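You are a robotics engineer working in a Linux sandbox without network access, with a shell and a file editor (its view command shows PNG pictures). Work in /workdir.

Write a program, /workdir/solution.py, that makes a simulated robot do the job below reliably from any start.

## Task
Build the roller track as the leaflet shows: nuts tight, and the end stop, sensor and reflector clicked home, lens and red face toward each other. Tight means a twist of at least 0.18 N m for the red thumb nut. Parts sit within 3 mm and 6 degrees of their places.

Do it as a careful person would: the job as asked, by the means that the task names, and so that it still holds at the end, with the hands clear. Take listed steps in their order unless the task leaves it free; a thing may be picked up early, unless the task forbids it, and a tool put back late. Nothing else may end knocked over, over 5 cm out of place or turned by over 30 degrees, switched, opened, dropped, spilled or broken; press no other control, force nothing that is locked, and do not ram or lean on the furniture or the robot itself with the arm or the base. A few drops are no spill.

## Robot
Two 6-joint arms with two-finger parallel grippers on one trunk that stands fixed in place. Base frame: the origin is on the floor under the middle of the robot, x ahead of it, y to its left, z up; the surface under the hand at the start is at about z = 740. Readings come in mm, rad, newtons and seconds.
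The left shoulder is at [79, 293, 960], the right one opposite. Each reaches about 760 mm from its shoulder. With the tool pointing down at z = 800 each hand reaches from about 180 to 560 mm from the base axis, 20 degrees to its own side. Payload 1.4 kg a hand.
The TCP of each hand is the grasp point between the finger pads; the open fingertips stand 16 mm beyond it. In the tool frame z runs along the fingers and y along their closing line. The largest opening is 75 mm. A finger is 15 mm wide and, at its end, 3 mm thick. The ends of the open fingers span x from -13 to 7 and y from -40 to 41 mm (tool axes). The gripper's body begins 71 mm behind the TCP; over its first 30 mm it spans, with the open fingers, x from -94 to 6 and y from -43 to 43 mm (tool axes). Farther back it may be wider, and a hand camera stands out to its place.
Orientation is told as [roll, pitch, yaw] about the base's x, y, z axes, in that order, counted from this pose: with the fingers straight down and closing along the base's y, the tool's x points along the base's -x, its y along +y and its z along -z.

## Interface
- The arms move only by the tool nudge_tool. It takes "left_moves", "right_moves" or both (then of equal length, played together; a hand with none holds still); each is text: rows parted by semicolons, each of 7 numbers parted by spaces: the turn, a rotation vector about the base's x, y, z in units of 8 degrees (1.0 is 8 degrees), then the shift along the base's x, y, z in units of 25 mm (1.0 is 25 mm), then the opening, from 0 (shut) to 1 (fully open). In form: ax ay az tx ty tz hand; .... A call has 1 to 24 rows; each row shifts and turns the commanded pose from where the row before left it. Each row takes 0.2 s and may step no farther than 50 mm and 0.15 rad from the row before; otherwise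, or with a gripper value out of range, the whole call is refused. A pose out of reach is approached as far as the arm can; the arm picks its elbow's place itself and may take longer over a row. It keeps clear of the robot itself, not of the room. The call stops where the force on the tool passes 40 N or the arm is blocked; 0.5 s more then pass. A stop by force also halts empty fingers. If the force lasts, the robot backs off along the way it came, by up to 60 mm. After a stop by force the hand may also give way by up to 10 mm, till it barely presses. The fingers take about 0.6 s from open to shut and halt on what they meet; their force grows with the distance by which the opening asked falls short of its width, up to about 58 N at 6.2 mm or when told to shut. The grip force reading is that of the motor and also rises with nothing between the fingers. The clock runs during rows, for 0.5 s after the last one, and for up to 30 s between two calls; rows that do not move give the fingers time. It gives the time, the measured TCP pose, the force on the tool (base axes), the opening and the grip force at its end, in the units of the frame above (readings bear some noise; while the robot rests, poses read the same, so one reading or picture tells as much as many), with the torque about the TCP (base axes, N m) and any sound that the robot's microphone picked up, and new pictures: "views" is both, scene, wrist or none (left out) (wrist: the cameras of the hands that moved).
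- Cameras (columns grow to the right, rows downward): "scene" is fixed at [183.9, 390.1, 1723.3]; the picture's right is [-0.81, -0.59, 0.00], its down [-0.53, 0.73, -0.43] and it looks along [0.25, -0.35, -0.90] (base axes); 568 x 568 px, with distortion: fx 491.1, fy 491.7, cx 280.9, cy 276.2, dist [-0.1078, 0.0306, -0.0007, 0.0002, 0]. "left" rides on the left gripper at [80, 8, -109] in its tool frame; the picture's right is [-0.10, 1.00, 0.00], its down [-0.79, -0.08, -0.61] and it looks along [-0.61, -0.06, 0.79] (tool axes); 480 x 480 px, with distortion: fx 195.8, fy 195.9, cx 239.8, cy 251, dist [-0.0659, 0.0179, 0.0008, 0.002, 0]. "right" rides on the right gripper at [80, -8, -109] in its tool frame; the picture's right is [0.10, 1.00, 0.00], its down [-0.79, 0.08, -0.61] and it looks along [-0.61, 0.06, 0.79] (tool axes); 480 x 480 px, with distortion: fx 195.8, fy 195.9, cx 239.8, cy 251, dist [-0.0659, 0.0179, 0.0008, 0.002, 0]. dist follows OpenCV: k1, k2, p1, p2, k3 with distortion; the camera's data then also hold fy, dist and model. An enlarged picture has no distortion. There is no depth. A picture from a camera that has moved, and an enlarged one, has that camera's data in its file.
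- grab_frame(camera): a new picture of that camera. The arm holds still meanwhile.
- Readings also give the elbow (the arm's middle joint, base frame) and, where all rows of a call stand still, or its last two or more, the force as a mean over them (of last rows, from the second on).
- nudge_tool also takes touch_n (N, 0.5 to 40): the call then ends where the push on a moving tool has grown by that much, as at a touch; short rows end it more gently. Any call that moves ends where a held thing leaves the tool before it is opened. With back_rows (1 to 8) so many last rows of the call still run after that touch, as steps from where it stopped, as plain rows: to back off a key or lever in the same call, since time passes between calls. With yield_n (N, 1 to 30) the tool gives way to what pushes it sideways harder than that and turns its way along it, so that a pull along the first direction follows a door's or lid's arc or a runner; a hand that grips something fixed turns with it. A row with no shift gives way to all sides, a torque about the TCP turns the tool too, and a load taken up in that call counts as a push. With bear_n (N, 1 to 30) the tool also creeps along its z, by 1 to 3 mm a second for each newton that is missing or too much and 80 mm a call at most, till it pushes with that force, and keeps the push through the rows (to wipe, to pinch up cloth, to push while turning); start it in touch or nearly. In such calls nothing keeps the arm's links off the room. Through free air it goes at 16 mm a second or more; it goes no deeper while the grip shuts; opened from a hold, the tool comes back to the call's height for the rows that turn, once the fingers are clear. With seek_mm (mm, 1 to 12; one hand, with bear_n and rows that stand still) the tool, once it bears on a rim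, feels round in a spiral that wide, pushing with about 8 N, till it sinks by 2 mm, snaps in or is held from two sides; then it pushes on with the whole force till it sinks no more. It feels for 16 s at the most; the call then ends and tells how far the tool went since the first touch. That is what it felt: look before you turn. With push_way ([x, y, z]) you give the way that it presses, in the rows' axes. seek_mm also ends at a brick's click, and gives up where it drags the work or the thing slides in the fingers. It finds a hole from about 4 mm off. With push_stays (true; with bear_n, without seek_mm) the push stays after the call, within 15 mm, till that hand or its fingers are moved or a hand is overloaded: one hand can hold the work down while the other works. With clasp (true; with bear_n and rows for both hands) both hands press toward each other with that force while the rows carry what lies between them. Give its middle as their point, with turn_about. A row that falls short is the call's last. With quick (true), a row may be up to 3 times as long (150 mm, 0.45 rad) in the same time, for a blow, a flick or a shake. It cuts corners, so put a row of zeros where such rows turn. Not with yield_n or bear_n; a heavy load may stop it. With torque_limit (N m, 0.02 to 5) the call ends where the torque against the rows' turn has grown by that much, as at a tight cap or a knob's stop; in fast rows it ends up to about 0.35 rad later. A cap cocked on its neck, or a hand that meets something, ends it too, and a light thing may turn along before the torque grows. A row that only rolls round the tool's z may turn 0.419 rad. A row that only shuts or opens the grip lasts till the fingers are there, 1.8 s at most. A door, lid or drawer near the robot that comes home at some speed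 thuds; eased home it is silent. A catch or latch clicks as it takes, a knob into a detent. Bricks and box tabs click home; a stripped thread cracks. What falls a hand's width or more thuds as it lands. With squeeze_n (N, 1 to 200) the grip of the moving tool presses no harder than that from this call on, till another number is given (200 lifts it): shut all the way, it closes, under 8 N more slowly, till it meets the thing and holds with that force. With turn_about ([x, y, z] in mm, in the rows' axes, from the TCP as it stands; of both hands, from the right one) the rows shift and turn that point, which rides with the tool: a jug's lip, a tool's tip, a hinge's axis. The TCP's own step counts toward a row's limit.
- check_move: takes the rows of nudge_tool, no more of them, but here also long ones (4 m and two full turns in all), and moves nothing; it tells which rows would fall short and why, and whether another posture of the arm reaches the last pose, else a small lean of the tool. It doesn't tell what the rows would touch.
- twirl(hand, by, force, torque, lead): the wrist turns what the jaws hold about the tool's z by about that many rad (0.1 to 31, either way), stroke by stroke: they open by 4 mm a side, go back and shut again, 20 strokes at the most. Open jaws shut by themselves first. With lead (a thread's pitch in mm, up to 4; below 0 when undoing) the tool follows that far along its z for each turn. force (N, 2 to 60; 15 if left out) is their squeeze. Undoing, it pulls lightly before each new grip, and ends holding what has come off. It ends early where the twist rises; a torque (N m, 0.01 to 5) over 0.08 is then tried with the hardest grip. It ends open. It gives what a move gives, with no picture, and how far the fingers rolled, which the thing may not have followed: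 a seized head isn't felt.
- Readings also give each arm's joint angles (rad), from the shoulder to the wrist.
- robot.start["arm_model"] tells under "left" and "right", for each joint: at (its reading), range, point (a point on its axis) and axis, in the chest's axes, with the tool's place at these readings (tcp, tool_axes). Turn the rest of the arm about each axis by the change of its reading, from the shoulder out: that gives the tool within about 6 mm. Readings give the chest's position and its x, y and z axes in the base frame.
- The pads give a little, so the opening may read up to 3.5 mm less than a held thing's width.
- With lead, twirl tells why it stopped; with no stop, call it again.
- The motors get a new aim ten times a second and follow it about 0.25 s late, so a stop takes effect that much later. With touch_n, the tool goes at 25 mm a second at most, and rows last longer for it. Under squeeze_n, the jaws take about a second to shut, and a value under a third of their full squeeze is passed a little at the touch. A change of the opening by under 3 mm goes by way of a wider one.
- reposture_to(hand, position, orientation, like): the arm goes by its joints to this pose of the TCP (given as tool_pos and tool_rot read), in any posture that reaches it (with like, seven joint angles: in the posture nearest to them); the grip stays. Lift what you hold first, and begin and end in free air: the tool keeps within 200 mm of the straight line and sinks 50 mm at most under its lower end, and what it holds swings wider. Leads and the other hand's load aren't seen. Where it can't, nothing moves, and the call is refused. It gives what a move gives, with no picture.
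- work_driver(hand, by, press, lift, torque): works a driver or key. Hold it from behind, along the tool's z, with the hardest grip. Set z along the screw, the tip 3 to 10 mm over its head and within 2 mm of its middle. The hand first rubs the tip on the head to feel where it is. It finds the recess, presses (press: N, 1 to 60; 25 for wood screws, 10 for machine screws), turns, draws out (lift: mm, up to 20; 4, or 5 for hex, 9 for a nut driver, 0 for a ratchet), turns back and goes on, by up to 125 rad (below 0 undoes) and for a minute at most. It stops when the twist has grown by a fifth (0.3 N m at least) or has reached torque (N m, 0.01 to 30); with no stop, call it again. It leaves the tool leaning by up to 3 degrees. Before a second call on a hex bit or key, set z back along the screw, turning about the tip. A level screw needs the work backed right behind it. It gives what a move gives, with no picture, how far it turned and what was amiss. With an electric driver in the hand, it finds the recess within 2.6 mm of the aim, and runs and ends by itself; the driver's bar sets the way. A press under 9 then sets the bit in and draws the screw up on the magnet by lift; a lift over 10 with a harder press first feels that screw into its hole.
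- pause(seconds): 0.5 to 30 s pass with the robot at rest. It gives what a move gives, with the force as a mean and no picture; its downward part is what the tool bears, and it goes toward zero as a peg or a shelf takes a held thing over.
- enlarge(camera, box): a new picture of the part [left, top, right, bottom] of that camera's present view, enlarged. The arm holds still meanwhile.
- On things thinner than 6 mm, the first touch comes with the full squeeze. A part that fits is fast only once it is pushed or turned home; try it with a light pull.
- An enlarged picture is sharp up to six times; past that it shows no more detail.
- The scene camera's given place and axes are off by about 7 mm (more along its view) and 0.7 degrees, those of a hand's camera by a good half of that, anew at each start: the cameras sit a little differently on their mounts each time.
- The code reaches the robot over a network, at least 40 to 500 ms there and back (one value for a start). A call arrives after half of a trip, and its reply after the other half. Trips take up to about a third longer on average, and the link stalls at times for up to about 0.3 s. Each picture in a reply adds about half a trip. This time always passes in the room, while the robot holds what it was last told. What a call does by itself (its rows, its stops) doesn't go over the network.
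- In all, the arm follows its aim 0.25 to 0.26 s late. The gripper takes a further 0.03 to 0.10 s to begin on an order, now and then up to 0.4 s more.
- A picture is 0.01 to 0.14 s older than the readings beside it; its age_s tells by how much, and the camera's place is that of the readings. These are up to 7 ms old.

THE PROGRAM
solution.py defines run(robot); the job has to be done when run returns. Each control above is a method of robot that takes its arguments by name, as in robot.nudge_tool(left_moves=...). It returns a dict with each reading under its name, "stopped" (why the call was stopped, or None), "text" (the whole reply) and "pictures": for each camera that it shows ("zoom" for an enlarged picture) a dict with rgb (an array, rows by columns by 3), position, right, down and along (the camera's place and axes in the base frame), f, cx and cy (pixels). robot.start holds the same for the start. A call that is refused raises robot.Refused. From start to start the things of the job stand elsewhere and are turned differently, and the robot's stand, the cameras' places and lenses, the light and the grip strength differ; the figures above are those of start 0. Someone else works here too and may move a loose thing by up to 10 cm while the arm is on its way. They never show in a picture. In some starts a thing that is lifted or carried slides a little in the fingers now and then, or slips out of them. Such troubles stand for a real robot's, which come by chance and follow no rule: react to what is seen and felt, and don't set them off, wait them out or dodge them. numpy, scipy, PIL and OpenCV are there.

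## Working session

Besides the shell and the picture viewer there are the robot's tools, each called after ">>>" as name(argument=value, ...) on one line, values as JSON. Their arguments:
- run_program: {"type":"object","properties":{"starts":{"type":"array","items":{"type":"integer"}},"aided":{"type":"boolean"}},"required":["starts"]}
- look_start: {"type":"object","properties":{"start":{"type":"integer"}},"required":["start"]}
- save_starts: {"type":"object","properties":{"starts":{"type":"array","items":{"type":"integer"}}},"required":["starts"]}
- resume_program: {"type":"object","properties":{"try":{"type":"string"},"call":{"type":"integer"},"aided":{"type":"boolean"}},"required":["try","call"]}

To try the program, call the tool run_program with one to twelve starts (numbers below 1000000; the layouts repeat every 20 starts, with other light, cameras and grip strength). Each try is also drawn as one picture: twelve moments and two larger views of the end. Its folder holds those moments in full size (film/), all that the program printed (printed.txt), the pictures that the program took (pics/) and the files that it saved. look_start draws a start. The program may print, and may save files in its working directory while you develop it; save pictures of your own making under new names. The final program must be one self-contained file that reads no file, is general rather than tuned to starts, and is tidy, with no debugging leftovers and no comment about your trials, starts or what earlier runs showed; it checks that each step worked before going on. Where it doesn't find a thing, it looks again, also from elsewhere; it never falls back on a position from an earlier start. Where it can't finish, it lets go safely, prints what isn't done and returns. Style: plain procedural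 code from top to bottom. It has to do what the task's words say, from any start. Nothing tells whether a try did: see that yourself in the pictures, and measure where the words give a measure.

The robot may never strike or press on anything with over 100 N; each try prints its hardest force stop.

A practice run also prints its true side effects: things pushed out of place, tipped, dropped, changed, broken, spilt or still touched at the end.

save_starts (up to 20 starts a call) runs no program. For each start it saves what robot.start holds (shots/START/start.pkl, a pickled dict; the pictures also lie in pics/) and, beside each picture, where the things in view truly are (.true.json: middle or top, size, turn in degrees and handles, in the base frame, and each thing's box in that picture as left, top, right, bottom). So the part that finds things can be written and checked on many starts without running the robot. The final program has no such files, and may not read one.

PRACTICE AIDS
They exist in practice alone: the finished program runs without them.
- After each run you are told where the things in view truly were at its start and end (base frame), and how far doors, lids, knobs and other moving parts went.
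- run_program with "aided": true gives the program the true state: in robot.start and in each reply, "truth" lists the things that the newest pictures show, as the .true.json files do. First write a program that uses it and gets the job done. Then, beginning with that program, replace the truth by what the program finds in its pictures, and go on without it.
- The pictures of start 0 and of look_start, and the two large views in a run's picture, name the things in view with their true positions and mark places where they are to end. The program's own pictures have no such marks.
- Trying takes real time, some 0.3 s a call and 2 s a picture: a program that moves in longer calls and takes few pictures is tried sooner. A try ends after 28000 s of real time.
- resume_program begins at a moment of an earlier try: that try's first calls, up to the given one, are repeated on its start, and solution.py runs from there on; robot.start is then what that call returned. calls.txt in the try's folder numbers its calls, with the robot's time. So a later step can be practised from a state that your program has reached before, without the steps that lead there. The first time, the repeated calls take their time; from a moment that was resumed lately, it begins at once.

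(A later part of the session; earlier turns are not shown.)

```bash
cd /workdir && cat src/a_head.py src/b_kin.py src/c_models.py
```

```text
"""Builds the roller track that the leaflet shows, with two soft arms and their hand cameras.

Lengths are in mm and poses are 4 x 4 matrices in the base frame.  Parts are measured by fitting
edge models to pictures; every fit also refines a model of the arms' errors.
"""
import re
from functools import lru_cache
from itertools import product

import cv2
import numpy as np
from scipy.linalg import eigh
from scipy.spatial import ConvexHull
from scipy.spatial.transform import Rotation

TABLE = 740.0
HANDS = ('left', 'right')
SIDE = {'left': 1, 'right': -1}
UP = np.array([0.0, 0.0, 1.0])


# ---------------------------------------------------------------- geometry

def shift(x=0.0, y=0.0, z=0.0):
    T = np.eye(4)
    T[:3, 3] = x, y, z
    return T


def spin(axis, angle):
    T = np.eye(4)
    j, k = (axis + 1) % 3, (axis + 2) % 3
    T[j, j] = T[k, k] = np.cos(angle)
    T[k, j] = np.sin(angle)
    T[j, k] = -T[k, j]
    return T


def rot_x(degrees):
    return spin(0, np.radians(degrees))


def rot_y(degrees):
    return spin(1, np.radians(degrees))


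def rot_z(degrees):
    return spin(2, np.radians(degrees))


def inverse(T):
    out = np.eye(4)
    out[:3, :3] = T[:3, :3].T
    out[:3, 3] = -T[:3, :3].T @ T[:3, 3]
    return out


def apply(T, points):
    return np.asarray(points, float) @ T[:3, :3].T + T[:3, 3]


def nudged(T, d):
    """T shifted by d[:3] and turned about its own origin by d[3:], both in the outer axes."""
    out = np.eye(4)
    out[:3, :3] = cv2.Rodrigues(np.array(d[3:6], float))[0] @ T[:3, :3]
    out[:3, 3] = T[:3, 3] + d[:3]
    return out


def gap(A, B):
    """The d with nudged(B, d) == A."""
    return np.r_[A[:3, 3] - B[:3, 3], Rotation.from_matrix(A[:3, :3] @ B[:3, :3].T).as_rotvec()]


def unit(v):
    return v / np.maximum(np.linalg.norm(v, axis=-1, keepdims=True), 1e-9)


def yaw_of(T):
    return np.degrees(np.arctan2(T[1, 0], T[0, 0]))


def wrap(degrees, period=360.0):
    return (degrees + period / 2) % period - period / 2


def on_table(x, y, yaw=0.0):
    return shift(x, y, TABLE) @ rot_z(yaw)


# ---------------------------------------------------------------- arm kinematics

JOINT_LOW = np.array([-2.583, -1.536, 0.26, -1.536, 0.035, -2.059])
JOINT_HIGH = np.array([3.019, 2.059, 3.054, 1.536, 3.107, 2.059])
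TOOL_DOWN = rot_y(180)


def chain(hand, q):
    """The tool's pose, and a point on each joint's axis with that axis."""
    s = -SIDE[hand]
    links = ((shift(60, 300 * SIDE[hand], 960), 2, s, 0), (shift(20, 0, 0), 1, 1, 0), (shift(0, 0, 264), 1, 1, 0),
             (shift(-60, 0, 245), 1, 1, 0), (shift(0, 0, 74), 0, s, np.pi / 2), (np.eye(4), 2, s, 0))
    T, points, axes = np.eye(4), [], []
    for (link, axis, sign, zero), angle in zip(links, q):
        T = T @ link @ spin(axis, sign * (angle - zero))
        points.append(T[:3, 3])
        axes.append(sign * T[:3, axis])
    return T @ shift(44, 0, 166.3), np.array(points), np.array(axes)


def forward(hand, q):
    return chain(hand, q)[0]


def jacobian(hand, q):
    T, points, axes = chain(hand, q)
    return T, np.vstack([np.cross(axes, T[:3, 3] - points).T, axes.T])


def joints_for(hand, T):
    """Joint angles for a tool pose or a stack of them; the arm is stretched toward one out of reach."""
    s = -SIDE[hand]
    x, y, z, place = (T[..., :3, k] for k in range(4))
    wrist = place - 44 * x - 166.3 * z - (60, 300 * SIDE[hand], 960)
    heading = np.arctan2(wrist[..., 1], wrist[..., 0])
    cos, sin = np.cos(heading), np.sin(heading)
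    pitch = np.arctan2(cos * z[..., 0] + sin * z[..., 1], -z[..., 2])
    yaw = np.arcsin(np.clip(cos * z[..., 1] - sin * z[..., 0], -1, 1))
    unrolled = -np.stack([np.cos(pitch) * cos, np.cos(pitch) * sin, np.sin(pitch)], -1)
    roll = np.arctan2(-(unrolled * y).sum(-1), (unrolled * x).sum(-1))
    out, up = np.hypot(wrist[..., 0], wrist[..., 1]) - 20 - 74 * np.sin(pitch), wrist[..., 2] + 74 * np.cos(pitch)
    fore, bent = np.hypot(60, 245), np.arctan2(60, 245)
    elbow = np.arccos(np.clip((out ** 2 + up ** 2 - 264 ** 2 - fore ** 2) / (2 * 264 * fore), -1, 1))
    shoulder = np.arctan2(out, up) - np.arctan2(fore * np.sin(elbow), 264 + fore * np.cos(elbow))
    return np.stack([s * heading, shoulder, elbow + bent, np.pi - pitch - shoulder - elbow - bent, np.pi / 2 - s * yaw, s * roll], -1)


# ---------------------------------------------------------------- models of the things

MARK, GREEN, GREY, BLACK, BLUE, YELLOW, RED, ORANGE, WOOD, NOTHING, HAND = range(11)


def new_model():
    return {'solids': [], 'points': np.zeros((0, 3)), 'tangents': np.zeros((0, 3)), 'tubes': [], 'colours': set()}


def add_line(model, a, b, margin=0.7):
    a, b = np.array(a, float), np.array(b, float)
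    length = np.linalg.norm(b - a)
    along = np.linspace(margin, length - margin, max(int(length - 2 * margin) + 1, 1))
    model['points'] = np.vstack([model['points'], a + along[:, None] * (b - a) / length])
    model['tangents'] = np.vstack([model['tangents'], np.tile((b - a) / length, (len(along), 1))])


def add_ring(model, centre, axis, radius):
    u = unit(np.cross(axis, [0.3, 0.5, 0.8]))
    v = np.cross(axis, u)
    angle = np.linspace(0, 2 * np.pi, int(max(24, 6 * radius)), endpoint=False)[:, None]
    model['points'] = np.vstack([model['points'], centre + radius * (np.cos(angle) * u + np.sin(angle) * v)])
    model['tangents'] = np.vstack([model['tangents'], np.cos(angle) * v - np.sin(angle) * u])


def add_hull(model, corners, colour, side_colour=None):
    corners = np.array(corners, float)
    planes = np.unique(np.round(ConvexHull(corners).equations, 5), axis=0)
    colours = np.where(np.abs(planes[:, 2]) < 0.5, side_colour or colour, colour)
    centre = corners.mean(0)
    model['colours'].add(colour)
    model['solids'].append({'planes': planes, 'colours': colours, 'centre': centre, 'corners': corners,
                            'reach': np.linalg.norm(corners - centre, axis=1).max()})


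def add_box(model, xs, ys, zs, colour, edges='all', side_colour=None):
    add_hull(model, [(x, y, z) for x in xs for y in ys for z in zs], colour, side_colour)
    ring = [(xs[0], ys[0]), (xs[1], ys[0]), (xs[1], ys[1]), (xs[0], ys[1])]
    for a, b in zip(ring, ring[1:] + ring[:1]):
        if edges:
            add_line(model, (*a, zs[1]), (*b, zs[1]))
        if edges == 'all':
            add_line(model, (*a, zs[0]), (*b, zs[0]))
            add_line(model, (*a, zs[0]), (*a, zs[1]))


def add_tube(model, a, b, radius, colour, rings=(0, 1), sides=True):
    a, b = np.array(a, float), np.array(b, float)
    axis, half = unit(b - a), np.linalg.norm(b - a) / 2
    model['colours'].add(colour)
    model['solids'].append({'axis': axis, 'half': half, 'radius': radius, 'colour': colour, 'centre': (a + b) / 2,
                            'reach': np.hypot(half, radius)})
    for end in rings:
        add_ring(model, (a, b)[end], axis, radius)
    if sides:
        model['tubes'].append((a, b, radius))


def both(half, middle=0.0):
    return middle - half, middle + half


def add_hole(model, x, z, radius):
    add_tube(model, (x, 0, z - 1), (x, 0, z + 0.05), radius, MARK, rings=(1,), sides=False)


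# In the plate's frame x runs toward the end stop and y away from the label; z starts at the table.
PLATE_TOP, STUD_TOP, SOCKET_TOP = 12.0, 70.0, 24.5
RAIL_HEIGHT, STRIP_HEIGHT, NUT_HEIGHT = 34.0, 12.0, 15.0
STUD_X, STUD_Y = 125.0, 62.0
NOTCHES = 32.0 * np.arange(-3, 4)
CRADLE_NOTCHES = 36.0 * np.arange(-3, 4)
SOCKET_X, SOCKET_Y, SLOT_X = 64.0, 94.0, 156.0


def plate_model():
    model = new_model()
    add_box(model, both(169.6), both(107.5), (0, PLATE_TOP), GREY, edges='top', side_colour=GREEN)
    add_box(model, (-110.2, 9.8), (-100.7, -82.8), (PLATE_TOP, PLATE_TOP + 0.1), MARK, edges='top')
    add_box(model, both(8.75, SLOT_X), both(29.55), (PLATE_TOP, SOCKET_TOP), BLACK)
    for side in (-1, 1):
        add_box(model, both(10.7, SOCKET_X), both(10.7, side * SOCKET_Y), (PLATE_TOP, SOCKET_TOP), BLACK)
        for x in both(STUD_X):
            add_tube(model, (x, side * STUD_Y, PLATE_TOP), (x, side * STUD_Y, STUD_TOP - 0.7), 2.8, GREY)
    return model


def rail_model():
    model, top = new_model(), RAIL_HEIGHT
    add_box(model, both(140), both(8), (0, 25), BLUE, edges=None)
    ends = [[(-140, 0), (-140, top)]]
    for x in NOTCHES:
        ends += [[(x - 5, top), (x - 3.1, top - 2.3), (x - 3.1, 25)], [(x + 3.1, 25), (x + 3.1, top - 2.3), (x + 5, top)]]
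    ends.append([(140, top), (140, 0)])
    for start, end in zip(ends[::2], ends[1::2]):
        add_hull(model, [(x, y, z) for x, z in start + end for y in both(8)], BLUE)
    profile = sum(ends, [])
    for (x, z), (next_x, next_z) in zip(profile, profile[1:] + profile[:1]):
        add_line(model, (x, -8, z), (x, 8, z))
        for y in both(8):
            add_line(model, (x, y, z), (next_x, y, next_z))
    for x in both(STUD_X):
        add_hole(model, x, top, 3.6)
    return model


def strip_model():
    model = new_model()
    add_box(model, both(140), both(8), (0, STRIP_HEIGHT), YELLOW)
    for x in both(STUD_X):
        add_hole(model, x, STRIP_HEIGHT, 3.7)
    return model


def roller_model(colour):
    model = new_model()
    add_tube(model, (-51.7, 0, 0), (51.7, 0, 0), 9, colour, sides=colour != GREY)    # steel mirrors what is beside it
    for side in (-1, 1):
        add_tube(model, (side * 51.7, 0, 0), (side * 67, 0, 0), 2.5, GREY, rings=(1,))
    return model


def nut_model():
    model = new_model()
    add_tube(model, (0, 0, 4), (0, 0, NUT_HEIGHT), 12.7, RED)
    add_hole(model, 0, NUT_HEIGHT, 3.2)
    return model


def stop_model():
    model = new_model()
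    add_box(model, both(25), both(4), (0, 60), BLACK)
    return model


def sensor_model():
    """The lens looks along +x, and so points the black triangle on top."""
    model = new_model()
    add_box(model, both(5.5), both(5.5), (0, 51), BLACK)
    add_box(model, (-12, 10), both(9.6), (51, 77.5), YELLOW)
    add_tube(model, (10, 0, 64), (12, 0, 64), 4.5, MARK, rings=(1,), sides=False)
    add_hull(model, [(x, y, z) for x, y in ((6, 0), (-8, -5.5), (-8, 5.5)) for z in (77, 77.6)], BLACK)
    return model


def reflector_model():
    """The red face looks along +x."""
    model = new_model()
    add_box(model, both(5.5), both(5.5), (0, 51), BLACK)
    add_box(model, (-4.7, 5.3), both(11.4), (51, 80), BLACK)
    add_box(model, (5.3, 6), both(10.4), (52, 79.3), RED)
    return model


def cradle_model():
    model = new_model()
    add_box(model, both(128), both(62), (0, 4), WOOD, edges=None)
    cuts = np.r_[-128, np.add.outer(CRADLE_NOTCHES, both(3.6)).ravel(), 128]
    for ys in ((-62, -56), (56, 62)):
        add_box(model, both(128), ys, (4, 17.5), WOOD, edges=None)
        for xs in zip(cuts[::2], cuts[1::2]):
            add_box(model, xs, ys, (17.5, 23.3), WOOD, edges='top')
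    return model


def holder_model():
    model = new_model()
    add_box(model, both(95), both(35), (0, 6), WOOD, edges='top', side_colour=GREEN)
    for xs, ys in ((both(9, 65), both(30)), (both(11, -5), both(11)), (both(11, -70), both(11))):
        add_box(model, xs, ys, (6, 14.4), WOOD, edges='top')
    return model


def table_model(outline):
    model = new_model()
    add_hull(model, [(x, y, z) for x, y in outline for z in (-30, 0)], GREEN)
    return model


@lru_cache(maxsize=32)
def finger_model(opening):
    """The true outline of both fingers, in the tool's frame."""
    model = new_model()
    cuts = ((16, 5.7, -5.3, 0, 2.73), (0, 6.4, -19, 0, 5.03), (-12.6, 7.1, -28.9, 0.5, 6.77), (-45, 7.1, -54.4, 1.5, 20.2))
    for side in (-1, 1):
        rings = [[(x, side * (opening / 2 + y), z) for x, y in ((front, inner), (front, outer), (back, inner), (back, inner + 2))]
                 for z, front, back, inner, outer in cuts]
        for low, high in zip(rings, rings[1:]):
            add_hull(model, low + high, BLACK)
            for a, b in zip(low[:3], high):
                add_line(model, a, b, 0.27)
        for b in rings[0][1:3]:
            add_line(model, rings[0][0], b, 0.27)
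    return model


@lru_cache(maxsize=32)
def gripper_model(opening):
    """All of the hand that can run into things."""
    model = new_model()
    model.update(solids=list(finger_model(opening)['solids']), points=finger_model(opening)['points'])
    for side in (-1, 1):
        add_box(model, (-72, 7), sorted((side * opening / 2, side * (opening / 2 + 20))), (-71, -45), BLACK)
    add_box(model, (-94, 7), both(46), (-101, -71), BLACK)
    add_box(model, (-80, 70), both(30), (-190, -101), BLACK)
    add_box(model, both(15, 80), both(22), both(15, -109), BLACK)
    return model


@lru_cache(maxsize=32)
def hand_model(opening):
    """A generous outline of the hand, which tells what it hides."""
    model = new_model()
    for side in (-1, 1):
        corners = ((8, -1.5, 18.5), (8, 5, 18.5), (-8, -1.5, 18.5), (-8, 5, 18.5), (9, -1.5, -71), (9, 27, -50),
                   (9, 27, -71), (-80, -1.5, -71), (-80, 12, -71))
        add_hull(model, [(x, side * (opening / 2 + y), z) for x, y, z in corners], HAND)
    add_box(model, (-96, 10), both(56), (-105, -60), HAND, edges=None)
    add_tube(model, (-44, 0, -105), (-44, 0, -200), 36, HAND, rings=(), sides=False)
    return model
```

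```bash
cd /workdir && cat src/d_vision.py
```

```text
# ---------------------------------------------------------------- pictures

SWELL = 0.3    # by so many pixels blur may make a thing look fatter or thinner


def ramp(x, low, high):
    return np.clip((x - low) / (high - low), 0, 1)


def log_colours(rgb):
    """Greenness, warmth and brightness of each pixel."""
    r, g, b = np.moveaxis(np.log(rgb.astype(np.float32) + 5), -1, 0)
    return g - (r + b) / 2, r - b, (r + g + b) / 3


def colour_cast(picture):
    """The camera's cast, told by the green table that fills much of the picture."""
    green, warm, light = log_colours(cv2.blur(picture['rgb'], (5, 5)))
    table = (green > 0.125) & (green < 0.45) & (np.abs(warm) < 0.5) & (light > 3.9)
    for _ in range(3):
        middle = np.median(green[table]), np.median(warm[table])
        table = (np.abs(green - middle[0]) < 0.06) & (np.abs(warm - middle[1]) < 0.1) & (light > 3.9)
    return middle[0] - 0.195, middle[1] + 0.09


def make_view(picture, cast):
    """A picture with its lens data and a soft map for each colour of the kit."""
    rgb = picture['rgb'].astype(np.float32)
    green, warm, light = log_colours(cv2.GaussianBlur(rgb, (0, 0), 0.8))
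    green, warm = green - cast[0], warm - cast[1]
    maps = np.zeros((HAND + 1,) + green.shape, np.float32)
    maps[GREEN] = ramp(green, 0.06, 0.15) * ramp(warm, -0.75, -0.4) * ramp(warm, 0.6, 0.3)
    table = (maps[GREEN] > 0.9) & (light > 3.8)
    light = light - (np.percentile(light[table], 70) if table.sum() > 3000 else 4.6)
    dull = ramp(np.abs(warm), 0.6, 0.35) * ramp(green, -0.25, -0.15)
    maps[BLACK] = ramp(light, -0.45, -0.9) * dull * ramp(green, 0.22, 0.12)
    maps[GREEN] *= 1 - maps[BLACK]
    maps[BLUE] = ramp(warm, -0.35, -0.9)
    strong = ramp(warm, 0.45, 1.0)
    hue = green / np.maximum(warm, 0.3)
    maps[YELLOW] = strong * ramp(hue, 0.14, 0.26)
    maps[RED] = ramp(warm, 0.3, 0.8) * ramp(hue, -0.08, -0.22)
    maps[ORANGE] = strong * ramp(hue, 0.26, 0.14) * ramp(hue, -0.22, -0.08) * ramp(warm, 0.7, 1.1)
    maps[WOOD] = ramp(warm, 0.12, 0.25) * ramp(warm, 1.0, 0.7) * ramp(np.abs(green - 0.03), 0.16, 0.08)
    maps[GREY] = ramp(np.abs(green), 0.15, 0.06) * ramp(np.abs(warm), 0.35, 0.2) * ramp(light, -0.9, -0.45)
    return {'rgb': rgb, 'maps': maps, 'light': light, 'f': np.array([picture['f'], picture.get('fy', picture['f'])]),
            'centre': np.array([picture['cx'], picture['cy']]), 'dist': np.array(picture.get('dist', np.zeros(5)), float),
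            'size': np.array(green.shape[::-1])}


def distort(xy, dist):
    k1, k2, p1, p2, k3 = dist
    x, y = xy[..., 0], xy[..., 1]
    r2 = x * x + y * y
    gain = 1 + r2 * (k1 + r2 * (k2 + r2 * k3))
    return np.stack([x * gain + 2 * p1 * x * y + p2 * (r2 + 2 * x * x), y * gain + p1 * (r2 + 2 * y * y) + 2 * p2 * x * y], -1)


def project(view, points):
    """Pixels of points that are given in the camera's frame."""
    xy = np.clip(points[..., :2] / np.maximum(points[..., 2:], 1e-3), -3, 3)
    return distort(xy, view['dist']) * view['f'] + view['centre']


def rays(view, pixels):
    seen = (np.asarray(pixels, float) - view['centre']) / view['f']
    xy = seen.copy()
    for _ in range(12 if view['dist'].any() else 0):
        xy = xy + 0.9 * (seen - distort(xy, view['dist']))
    return unit(np.concatenate([xy, np.ones(xy.shape[:-1] + (1,))], -1))


def inside(view, pixels, margin=3):
    return np.all((pixels > margin) & (pixels < view['size'] - 1 - margin), axis=-1)


def lookup(image, pixels):
    pixels = pixels.astype(np.float32)
    return cv2.remap(image, pixels[..., 0], pixels[..., 1], cv2.INTER_LINEAR, borderMode=cv2.BORDER_REPLICATE)


def cast_rays(directions, bodies):
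    """What rays from the camera hit first: distance, colour, surface normal and body number.

    bodies are pairs of a model and its pose in the camera's frame."""
    count = len(directions)
    depth, colour = np.full(count, 1e6), np.full(count, NOTHING)
    normal, owner = np.zeros((count, 3)), np.full(count, -1)
    for number, (model, T) in enumerate(bodies):
        origin, local = inverse(T)[:3, 3], directions @ T[:3, :3]
        for solid in model['solids']:
            to_centre = solid['centre'] - origin
            along = local @ to_centre
            near = np.nonzero((to_centre @ to_centre - along ** 2 < solid['reach'] ** 2) & (along > -solid['reach']))[0]
            if not len(near):
                continue
            d = local[near]
            if 'planes' in solid:
                n, offset = solid['planes'][:, :3], solid['planes'][:, 3]
                slope = d @ n.T
                t = -(n @ origin + offset) / np.where(np.abs(slope) < 1e-9, 1e-9, slope)
                entries = np.where(slope < 0, t, -1e9)
                face = entries.argmax(1)
                enter, leave = entries.max(1), np.where(slope >= 0, t, 1e9).min(1)
                faces, shades = n[face], solid['colours'][face]
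            else:
                axis = solid['axis']
                slope, height = d @ axis, to_centre @ axis
                slope = np.where(np.abs(slope) < 1e-9, 1e-9, slope)
                flat, centre = d - slope[:, None] * axis, to_centre - height * axis
                a, b = np.maximum((flat ** 2).sum(1), 1e-12), flat @ centre
                root = b * b - a * (centre @ centre - solid['radius'] ** 2)
                width = np.sqrt(np.maximum(root, 0)) / a
                cap, wall = height / slope - solid['half'] / np.abs(slope), b / a - width
                enter = np.maximum(cap, wall)
                leave = np.where(root > 0, np.minimum(height / slope + solid['half'] / np.abs(slope), b / a + width), -1)
                faces = np.where((cap > wall)[:, None], -np.sign(slope)[:, None] * axis, unit(flat * wall[:, None] - centre))
                shades = np.full(len(d), solid['colour'])
            hit = (enter < leave) & (enter > 0) & (enter < depth[near])
            rows = near[hit]
            depth[rows], colour[rows], owner[rows] = enter[hit], shades[hit], number
            normal[rows] = faces[hit] @ T[:3, :3].T
    return depth, colour, normal, owner


def edge_samples(view, model, T, others, spacing):
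    """Points on those edges of the model that the camera sees, with the colour on either side and the side that is outside."""
    points, tangents = [model['points']], [model['tangents']]
    eye = inverse(T)[:3, 3]
    for a, b, radius in model['tubes']:
        axis, length = unit(b - a), np.linalg.norm(b - a)
        out = eye - a - ((eye - a) @ axis) * axis
        lean = radius / max(np.linalg.norm(out), radius)
        along = np.arange(0.7, length - 0.5)[:, None]
        for sign in (1, -1):
            points.append(a + along * axis + radius * (lean * unit(out) + sign * np.sqrt(1 - lean ** 2) * np.cross(axis, unit(out))))
            tangents.append(np.tile(axis, (len(along), 1)))
    points, tangents = np.vstack(points), np.vstack(tangents)
    seen = apply(T, points)
    pixels = project(view, seen)
    step = project(view, apply(T, points + 0.1 * tangents)) - pixels
    length = np.where((seen[:, 2] > 10) & inside(view, pixels, 5), 10 * np.linalg.norm(step, axis=1), 0)
    keep = np.nonzero(np.diff(np.floor(np.cumsum(np.minimum(length, spacing)) / spacing), prepend=0) > 0)[0]
    points, tangents, seen, pixels = points[keep], tangents[keep], seen[keep], pixels[keep]
    across = unit(step[keep])[:, ::-1] * [-1, 1]
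    probes = pixels + np.array([-2.5, -0.3, 0.3, 2.5])[:, None, None] * across
    depth, colour, normal, owner = cast_rays(rays(view, probes).reshape(-1, 3), [(model, T)] + others)
    depth, colour, owner = (a.reshape(4, -1) for a in (depth, colour, owner))
    normal = normal.reshape(4, -1, 3)
    distance = np.linalg.norm(seen, axis=1)
    slack = 1.5 + 4 * distance / view['f'][0]
    clear = (depth[1:3].min(0) > distance - slack) & (depth[1:3].max(0) > distance - 0.5 * slack) & (owner[1:3] == 0).any(0)
    clear &= (colour[0] == colour[1]) & (colour[2] == colour[3]) & (colour != HAND).all(0)
    flat = ((normal[0] * normal[1]).sum(1) > 0.5) & ((normal[2] * normal[3]).sum(1) > 0.5)
    crease = flat & (((normal[1] * normal[2]).sum(1) < 0.8) | (np.abs(depth[1] - depth[2]) > 2 * slack))
    good = clear & ((colour[1] != colour[2]) | (crease & (colour[1] != GREEN) & (colour[1] != BLACK)))
    colour = np.where(np.isin(colour[1:3], (MARK, NOTHING)).any(0), MARK, colour[1:3])
    outside = (owner[1] == 0).astype(float) - (owner[2] == 0)
    return points[good], tangents[good], colour[0][good], colour[1][good], outside[good]


def colour_steps(view, places, before, after):
    """How much each place has of the colour before an edge rather than the colour after it."""
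    value = np.zeros(places.shape[:2], np.float32)
    for colours, sign in ((before, 1), (after, -1)):
        for colour in np.unique(colours):
            rows = colours == colour
            value[rows] += sign * lookup(view['maps'][colour], places[rows])
    return value


def find_edges(view, pixels, across, before, after, reach):
    """For each sample the offset (pixels) to the matching edge of the picture, and a weight."""
    span = int(reach) + 5
    offsets = np.arange(-span, span + 0.1, 0.5)
    places = pixels[:, None] + offsets[None, :, None] * across[:, None]
    sideways = 1.2 * across[:, None, ::-1] * [1, -1]
    profile = sum(lookup(view['rgb'], places + k * sideways) for k in (-1, 0, 1)) / 3
    value = colour_steps(view, places, before, after)
    step = sum(np.roll(value, k, 1) - np.roll(value, -k, 1) for k in (2, 4, 6)) / 3
    contrast = np.linalg.norm(np.roll(profile, -3, 1) - np.roll(profile, 3, 1), axis=2)
    same = before == after
    step = np.minimum(step, 1.2) * ramp(contrast, 3, 15) + 0.15 * ramp(contrast, 0, 150) * (step > 0.3)
    step[same] = 0.6 * contrast[same] / (contrast[same] + 12) if reach <= 3 else 0
    step = np.where(np.abs(offsets) <= reach, step * (1 - 0.35 * (offsets / reach) ** 2), 0)
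    best, rows = step.argmax(1), np.arange(len(pixels))
    strength = step[rows, best]
    for _ in range(2):
        window = np.clip(best[:, None] + np.arange(-5, 6), 0, len(offsets) - 1)
        local = profile[rows[:, None], window] ** 2.6    # blur is even in linear light
        slope = (np.diff(local, axis=1) * unit(local[:, -1] - local[:, 0])[:, None]).sum(2)
        slope = np.maximum(slope - 0.3 * slope.max(1, keepdims=True), 0) + 1e-6
        found = offsets[best] + (slope * np.arange(-2.25, 2.3, 0.5)).sum(1) / slope.sum(1)
        best = np.clip(np.round((found + span) * 2).astype(int), 0, len(offsets) - 1)
    return found, ramp(strength, 0.2, 0.6) * np.where(same, 0.5, 1) * inside(view, pixels + found[:, None] * across)


def edge_rows(view, T, points, tangents):
    """Pixels and normals of edge samples, and how a nudge of the body moves each along its normal."""
    seen = apply(T, points)
    pixels = project(view, seen)
    slopes = np.stack([project(view, seen + 0.01 * axis) - pixels for axis in np.eye(3)], -1) / 0.01
    across = unit(np.einsum('nij,nj->ni', slopes, tangents @ T[:3, :3].T))[:, ::-1] * [-1, 1]
    linear = np.einsum('ni,nij->nj', across, slopes)
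    return pixels, across, np.hstack([linear, np.cross(seen - T[:3, 3], linear)])


def best_slide(view, pixels, across, before, after, reach):
    """The shift in the picture that best lays the model's outline on the colours."""
    rows = np.nonzero(before != after)[0]
    rows = rows[::max(1, len(rows) // 150)]
    stride = max(1.5, reach / 16)
    grid = np.mgrid[-16:17, -16:17].reshape(2, -1).T * stride
    grid = grid[np.linalg.norm(grid, axis=1) <= reach]
    score = 0
    for sign in (-1, 1):
        places = (pixels[rows] + sign * (1.5 + stride) * across[rows])[:, None] + grid
        score = score - sign * (colour_steps(view, places, before[rows], after[rows]) * inside(view, places, 0)).mean(0)
    return grid[np.argmax(score * (1 - 0.3 * (grid ** 2).sum(1) / reach ** 2))]


def fit_model(view, model, guess, spread, others):
    """Fits a model's pose in the camera's frame, from a guess with the covariance spread.

    Gives the pose, the information that the picture alone holds about it, the number of samples on
    the outline, the share of them that was found, and that share for the worst way of moving."""
    T, prior = guess, np.linalg.inv(spread)
    spacing = np.clip(len(model['points']) * view['f'][0] / np.linalg.norm(T[:3, 3]) / 150, 2.5, 4)
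    failed = {'pose': guess, 'information': np.zeros((6, 6)), 'count': 0, 'share': 0.0, 'support': 0.0}
    points, tangents, before, after, outside = edge_samples(view, model, T, others, spacing)
    if (before != after).sum() < 8:
        return failed
    pixels, across, J = edge_rows(view, T, points, tangents)
    doubt = 2.5 * np.sqrt(np.mean(np.einsum('ni,ij,nj->n', J, spread, J)))
    if doubt > 5:
        slide = best_slide(view, pixels, across, before, after, min(1.3 * doubt, 130))
        weight = 20 / len(J) / max(1.5, doubt / 12) ** 2
        T = nudged(T, np.linalg.solve(weight * J.T @ J + prior, weight * J.T @ (across @ slide)))
    for reach in [r for r in (24, 16, 11, 8) if r < 0.6 * doubt] + [6, 4, 3, 2.5, 2]:
        if reach not in (4, 2.5):
            points, tangents, before, after, outside = edge_samples(view, model, T, others, spacing)
        if (before != after).sum() < 8:
            return failed
        pixels, across, J = edge_rows(view, T, points, tangents)
        found, weight = find_edges(view, pixels, across, before, after, reach)
        noise = max(0.35, reach / 6)
        base = weight * min(spacing / 8, 60 / max(weight.sum(), 1)) / noise ** 2
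        miss = found
        for width in (3, 2, 1.5, 1, 1):
            w = base / (1 + (miss / (1.5 * noise * width)) ** 2) ** 2
            swell = w * outside / (w @ outside ** 2 + 1 / SWELL ** 2)
            weighed = J * w[:, None] - np.outer(swell, (w * outside) @ J)
            H = weighed.T @ J
            d = np.linalg.solve(H + prior, weighed.T @ found + prior @ gap(guess, T))
            miss = found - J @ d - outside * (swell @ (found - J @ d))
        T = nudged(T, d)
    outline = before != after
    matched = (weight > 0.3) & (np.abs(miss) < 1.2)
    told = outline | (before == MARK)
    floor = 3 * np.diag(np.repeat((J ** 2).mean(0).reshape(2, 3).sum(1), 3))
    support = eigh(J[told & matched].T @ J[told & matched] + floor, J[told].T @ J[told] + floor, eigvals_only=True)[0]
    return {'pose': T, 'information': H, 'count': int(outline.sum()), 'share': matched[outline].mean(), 'support': support}
```

```bash
cd /workdir && cat src/e_belief.py
```

```text
# ---------------------------------------------------------------- what the robot believes

# frames: for each name its parent, its pose there, its model and its six places in the covariance.
# A hand's pose follows from the joint readings, their backlash, steady offsets and a passing wobble.
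frames, arms, session = {}, {}, {}
BACKLASH = np.array([35, 10, 8, 8, 10, 12]) * 1e-4
WOBBLE = 0.0028
VIEWS_KEPT = 16
LYING = (4, 4, 0.1, 0.001, 0.001, 0.04)
SLIDING = np.array([0.7, 0.03, 1, 0.0005, 0.02, 0.0005])


def camera_mount(hand):
    return shift(80, 8 * SIDE[hand], -109) @ rot_z(5.71 * SIDE[hand]) @ rot_y(-37.7) @ rot_z(90)


def new_slot(sigmas):
    size = len(session['cov'])
    session['cov'] = np.pad(session['cov'], (0, 6))
    session['cov'][size:, size:] = np.diag(np.square(sigmas))
    return slice(size, size + 6)


def put(name, parent, pose, sigmas, model=None):
    """Enters a thing, or enters it anew, with errors of its own."""
    if name not in frames:
        frames[name] = {'slot': new_slot(sigmas), 'model': None}
    frames[name].update(parent=parent, pose=pose, model=model or frames[name]['model'])
    slot = frames[name]['slot']
    session['cov'][slot] = session['cov'][:, slot] = 0
    doubt(name, sigmas)


def doubt(name, sigmas):
    slot = arms[name]['wobble slot'] if name in HANDS else frames[name]['slot']
    session['cov'][slot, slot] += np.diag(np.square(np.broadcast_to(sigmas, 6)))


def true_joints(hand):
    arm = arms[hand]
    return arm['read'] - arm['play'] * arm['backlash'] + arm['offsets'] + arm['wobble']


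def where(name):
    if name is None:
        return np.eye(4)
    return forward(name, true_joints(name)) if name in HANDS else where(frames[name]['parent']) @ frames[name]['pose']


def relative(name, base):
    return inverse(where(base)) @ where(name)


def carried(slopes, start, end):
    """How a nudge of the pose start moves the pose end that rides on it."""
    return np.vstack([slopes[:3] + np.cross(slopes[3:].T, end[:3, 3] - start[:3, 3]).T, slopes[3:]])


def in_axes(T):
    return np.kron(np.eye(2), T[:3, :3])


def slopes_of(name):
    """How each error in the covariance nudges a frame."""
    slopes = np.zeros((6, len(session['cov'])))
    if name in HANDS:
        arm, J = arms[name], jacobian(name, true_joints(name))[1]
        slopes[:, arm['offsets slot']], slopes[:, arm['wobble slot']], slopes[:, arm['backlash slot']] = J, J, -J * arm['play']
    elif name is not None:
        parent = frames[name]['parent']
        slopes = carried(slopes_of(parent), where(parent), where(name))
        slopes[:, frames[name]['slot']] += in_axes(where(parent))
    return slopes


def relative_slopes(name, base):
    return in_axes(where(base)).T @ (slopes_of(name) - carried(slopes_of(base), where(base), where(name)))


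def sigmas_of(name, base='table'):
    slopes = relative_slopes(name, base)
    return np.sqrt(np.abs(np.diag(slopes @ session['cov'] @ slopes.T)))


def tie(name, parent, source=None):
    """Lets a frame ride on a parent, from where it (or source) is now and with the errors of that."""
    slopes, slot = relative_slopes(source or name, parent), frames[name]['slot']
    cross = slopes @ session['cov']
    own = cross @ slopes.T
    frames[name].update(pose=relative(source or name, parent), parent=parent)
    session['cov'][slot], session['cov'][:, slot] = cross, cross.T
    session['cov'][slot, slot] = own


def confine(name, pose, free):
    """Sets a frame to this pose, but for those of its six freedoms that are marked free."""
    slot = frames[name]['slot']
    frames[name]['pose'] = nudged(pose, gap(frames[name]['pose'], pose) * free)
    session['cov'][slot] *= np.array(free)[:, None]
    session['cov'][:, slot] *= free


def absorb(slopes, information, pull):
    """The Kalman step for a measurement in information form."""
    cross = session['cov'] @ slopes.T
    gain = cross @ np.linalg.inv(np.eye(6) + information @ slopes @ cross)
    change = gain @ pull
    cov = session['cov'] - gain @ information @ cross.T
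    session['cov'] = (cov + cov.T) / 2
    for frame in frames.values():
        frame['pose'] = nudged(frame['pose'], change[frame['slot']])
    for arm in arms.values():
        for error in ('offsets', 'wobble', 'backlash'):
            arm[error] = arm[error] + change[arm[error + ' slot']]


def read_joints(reply, hand):
    T = shift(*reply[hand + '_tool_pos'])
    T[:3, :3] = Rotation.from_euler('xyz', reply[hand + '_tool_rot']).as_matrix()
    return joints_for(hand, T @ TOOL_DOWN)


def take_readings(reply):
    session['clicked'] |= 'click' in reply.get('text', '').lower()
    for hand, arm in arms.items():
        step = read_joints(reply, hand) - arm['read']
        arm['read'] = arm['read'] + step
        arm['play'] = np.clip(arm['play'] + step / np.maximum(arm['backlash'], 0.001), -1, 1)
        arm['width'] = reply[hand + '_gripper_width']
        arm['force'] = np.array(reply[hand + '_wrist_force'])
        arm['twist'] = reply[hand + '_wrist_torque'][2]
        keep, slot = np.exp(-np.abs(step).sum() / 0.8), arm['wobble slot']
        arm['wobble'] = keep * arm['wobble']
        session['cov'][slot] *= keep
        session['cov'][:, slot] *= keep
        doubt(hand, np.hypot(WOBBLE * np.sqrt(1 - keep ** 2), np.clip(np.abs(step), 0.0003, 0.001)))
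    return reply


def begin(robot):
    frames.clear()
    session.update(robot=robot, cov=np.zeros((0, 0)), casts={}, views=0, fitted=[], faced=set(), clicked=False, turned={})
    put('table', None, shift(0, 0, TABLE - 1), (0, 0, 3, 0, 0, 0), table_model([(200, -900), (200, 900), (1200, -900), (1200, 900)]))
    for hand in HANDS:
        q = read_joints(robot.start, hand)
        arms[hand] = {'read': q, 'aim': q, 'opening': 75.0, 'holds': None, 'astray': False, 'loaded': False, 'weight': 0.0,
                      'way': np.zeros(6), 'sag': np.zeros(6), 'stick': STICTION, 'push': np.zeros(6),
                      'play': np.zeros(6), 'offsets': np.zeros(6), 'wobble': np.zeros(6),
                      'backlash': BACKLASH, 'backlash slot': new_slot(0.6 * BACKLASH),
                      'offsets slot': new_slot([0.015, 0.015, 0.015, 0.045, 0.045, 0.045]), 'wobble slot': new_slot([WOBBLE] * 6)}
        put(hand + ' camera', hand, camera_mount(hand), (3.5, 3.5, 3.5, 0.005, 0.005, 0.005))
    take_readings(robot.start)


# ---------------------------------------------------------------- looking

def things(kind=''):
    return [name for name, frame in frames.items() if frame['model'] and name != 'table' and name.startswith(kind)]


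def arm_bodies(hand, with_links):
    """Models and poses of the parts of an arm that can hide things."""
    bodies = [(hand_model(arms[hand]['width']), where(hand))]
    if with_links:
        links, points = new_model(), chain(hand, true_joints(hand))[1]
        for a, b in ((points[1], points[2]), (points[2], points[3]), (points[3], points[4]),
                     apply(where(hand), [(90, 0, -100), (-44, 0, -150)])):
            add_tube(links, a, b, 45, HAND, rings=(), sides=False)
        bodies.append((links, np.eye(4)))
    return bodies


def snap(hand):
    """A new view of a hand's camera; the place it was taken from becomes a frame of its own."""
    picture = session['robot'].grab_frame(camera=hand)['pictures'][hand]
    if hand not in session['casts']:
        session['casts'][hand] = colour_cast(picture)
    view = make_view(picture, session['casts'][hand])
    session['views'] += 1
    frame = f"view {session['views'] % VIEWS_KEPT}"
    put(frame, None, np.eye(4), np.zeros(6))
    tie(frame, None, hand + ' camera')
    to_camera = inverse(where(frame))
    view.update(hand=hand, frame=frame,
                bodies=[(model, to_camera @ T) for side in HANDS for model, T in arm_bodies(side, side != hand)])
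    return view


def pixels_of(view, name, points):
    """Where a view shows points of a frame; those behind the camera are left out."""
    seen = apply(relative(name, view['frame']), points)
    return project(view, seen[seen[:, 2] > 0.3 * np.linalg.norm(seen, axis=1)])


def zoom(view, name, points, margin=12):
    """An enlarged view of these points of a frame, or None if they are out of sight."""
    pixels = pixels_of(view, name, points)
    pixels = pixels[inside(view, pixels)]
    if not len(pixels):
        return None
    half = np.clip(np.ptp(pixels, axis=0).max() / 2 + margin, 40, 200)
    middle = np.clip((pixels.min(0) + pixels.max(0)) / 2, half, view['size'] - half)
    box = [int(round(v)) for v in (*(middle - half), *(middle + half))]
    picture = session['robot'].enlarge(camera=view['hand'], box=box)['pictures']['zoom']
    return {**view, **make_view(picture, session['casts'][view['hand']])}


def surroundings(view, name):
    to_camera = inverse(where(view['frame']))
    return [(frames[thing]['model'], to_camera @ where(thing)) for thing in things() + ['table'] if thing != name] + view['bodies']


def try_fit(view, name, model=None, others=None, slack=0.0):
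    """Fits a thing in a view, without believing the result yet; slack (mm) widens the search."""
    guess, slopes = relative(name, view['frame']), relative_slopes(name, view['frame'])
    pixel = np.linalg.norm(guess[:3, 3]) / view['f'][0]
    search = 2 * slopes @ session['cov'] @ slopes.T + np.diag(np.repeat([0.5 * pixel, 0.002], 3) ** 2)
    if slack:
        loose = slopes[:, frames[name]['slot']] * slack * play_of(name)
        search += loose @ loose.T
    fit = fit_model(view, model or frames[name]['model'], guess, search, surroundings(view, name) if others is None else others)
    move = gap(fit['pose'], guess)
    soften = np.linalg.inv(np.eye(6) + fit['information'] @ np.diag(np.repeat([0.05 + 0.1 * pixel, 0.0007], 3) ** 2))
    return {**fit, 'information': soften @ fit['information'], 'pull': soften @ (fit['information'] + np.linalg.inv(search)) @ move,
            'surprise': move @ np.linalg.solve(search, move), 'merit': fit['share'] + fit['support'], 'slack': slack}


def play_of(name):
    """The ways in which a thing may have shifted, for each mm."""
    parent = frames[name]['parent']
    return SLIDING if parent in HANDS else np.array([1, 1, 0, 0, 0, 0.004]) if parent == 'table' else np.repeat([1, 0.004], 3)


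def measure(view, name, blame=None, slacks=(4, 10)):
    """Fits a thing in a view and takes the result over.  None: not in sight; False: not where expected.

    A surprise is laid on the thing, or on the frame blame."""
    fit, fixed = try_fit(view, name), name in session['fitted']
    for slack in () if fixed else slacks:
        if fit['count'] >= 10 and fit['merit'] < 1.45:
            wider = try_fit(view, name, slack=slack)
            fit = wider if wider['merit'] > fit['merit'] + 0.2 and wider['count'] > 0.6 * fit['count'] else fit
    note('fit', view, name, fit)
    if fit['count'] < 10:
        return None
    if fit['share'] < 0.6 or fit['support'] < 0.3 or (fixed and fit['surprise'] > 20):
        return False
    if fit['surprise'] > 20 or fit['slack']:
        doubt(blame or name, (fit['slack'] + np.sqrt(fit['surprise'] / 10)) * play_of(name))
    absorb(relative_slopes(name, view['frame']), fit['information'], fit['pull'])
    return True


def likeness(view, model, T):
    """How well a model at the pose T in the camera's frame explains the colours that it covers."""
    outline = project(view, apply(T, model['points']))
    low, high = np.maximum(outline.min(0), 0), np.minimum(outline.max(0), view['size'] - 1)
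    pixels = np.stack(np.meshgrid(*np.linspace(low, high, 50).T), -1).reshape(-1, 2)
    colour, owner = cast_rays(rays(view, pixels), [(model, T)] + view['bodies'])[1::2]
    x, y = np.clip(np.round(pixels), 0, view['size'] - 1).astype(int)[(owner == 0) & (colour != MARK)].T
    return view['maps'][colour[(owner == 0) & (colour != MARK)], y, x].sum() / (len(x) + 5)


def measure_fingers(view):
    """Ties the camera to the fingers that it sees."""
    hand = view['hand']
    fit = try_fit(view, hand, finger_model(arms[hand]['width']), [])
    if fit['share'] > 0.7:
        absorb(relative_slopes(hand, view['frame']), fit['information'], fit['pull'])
```

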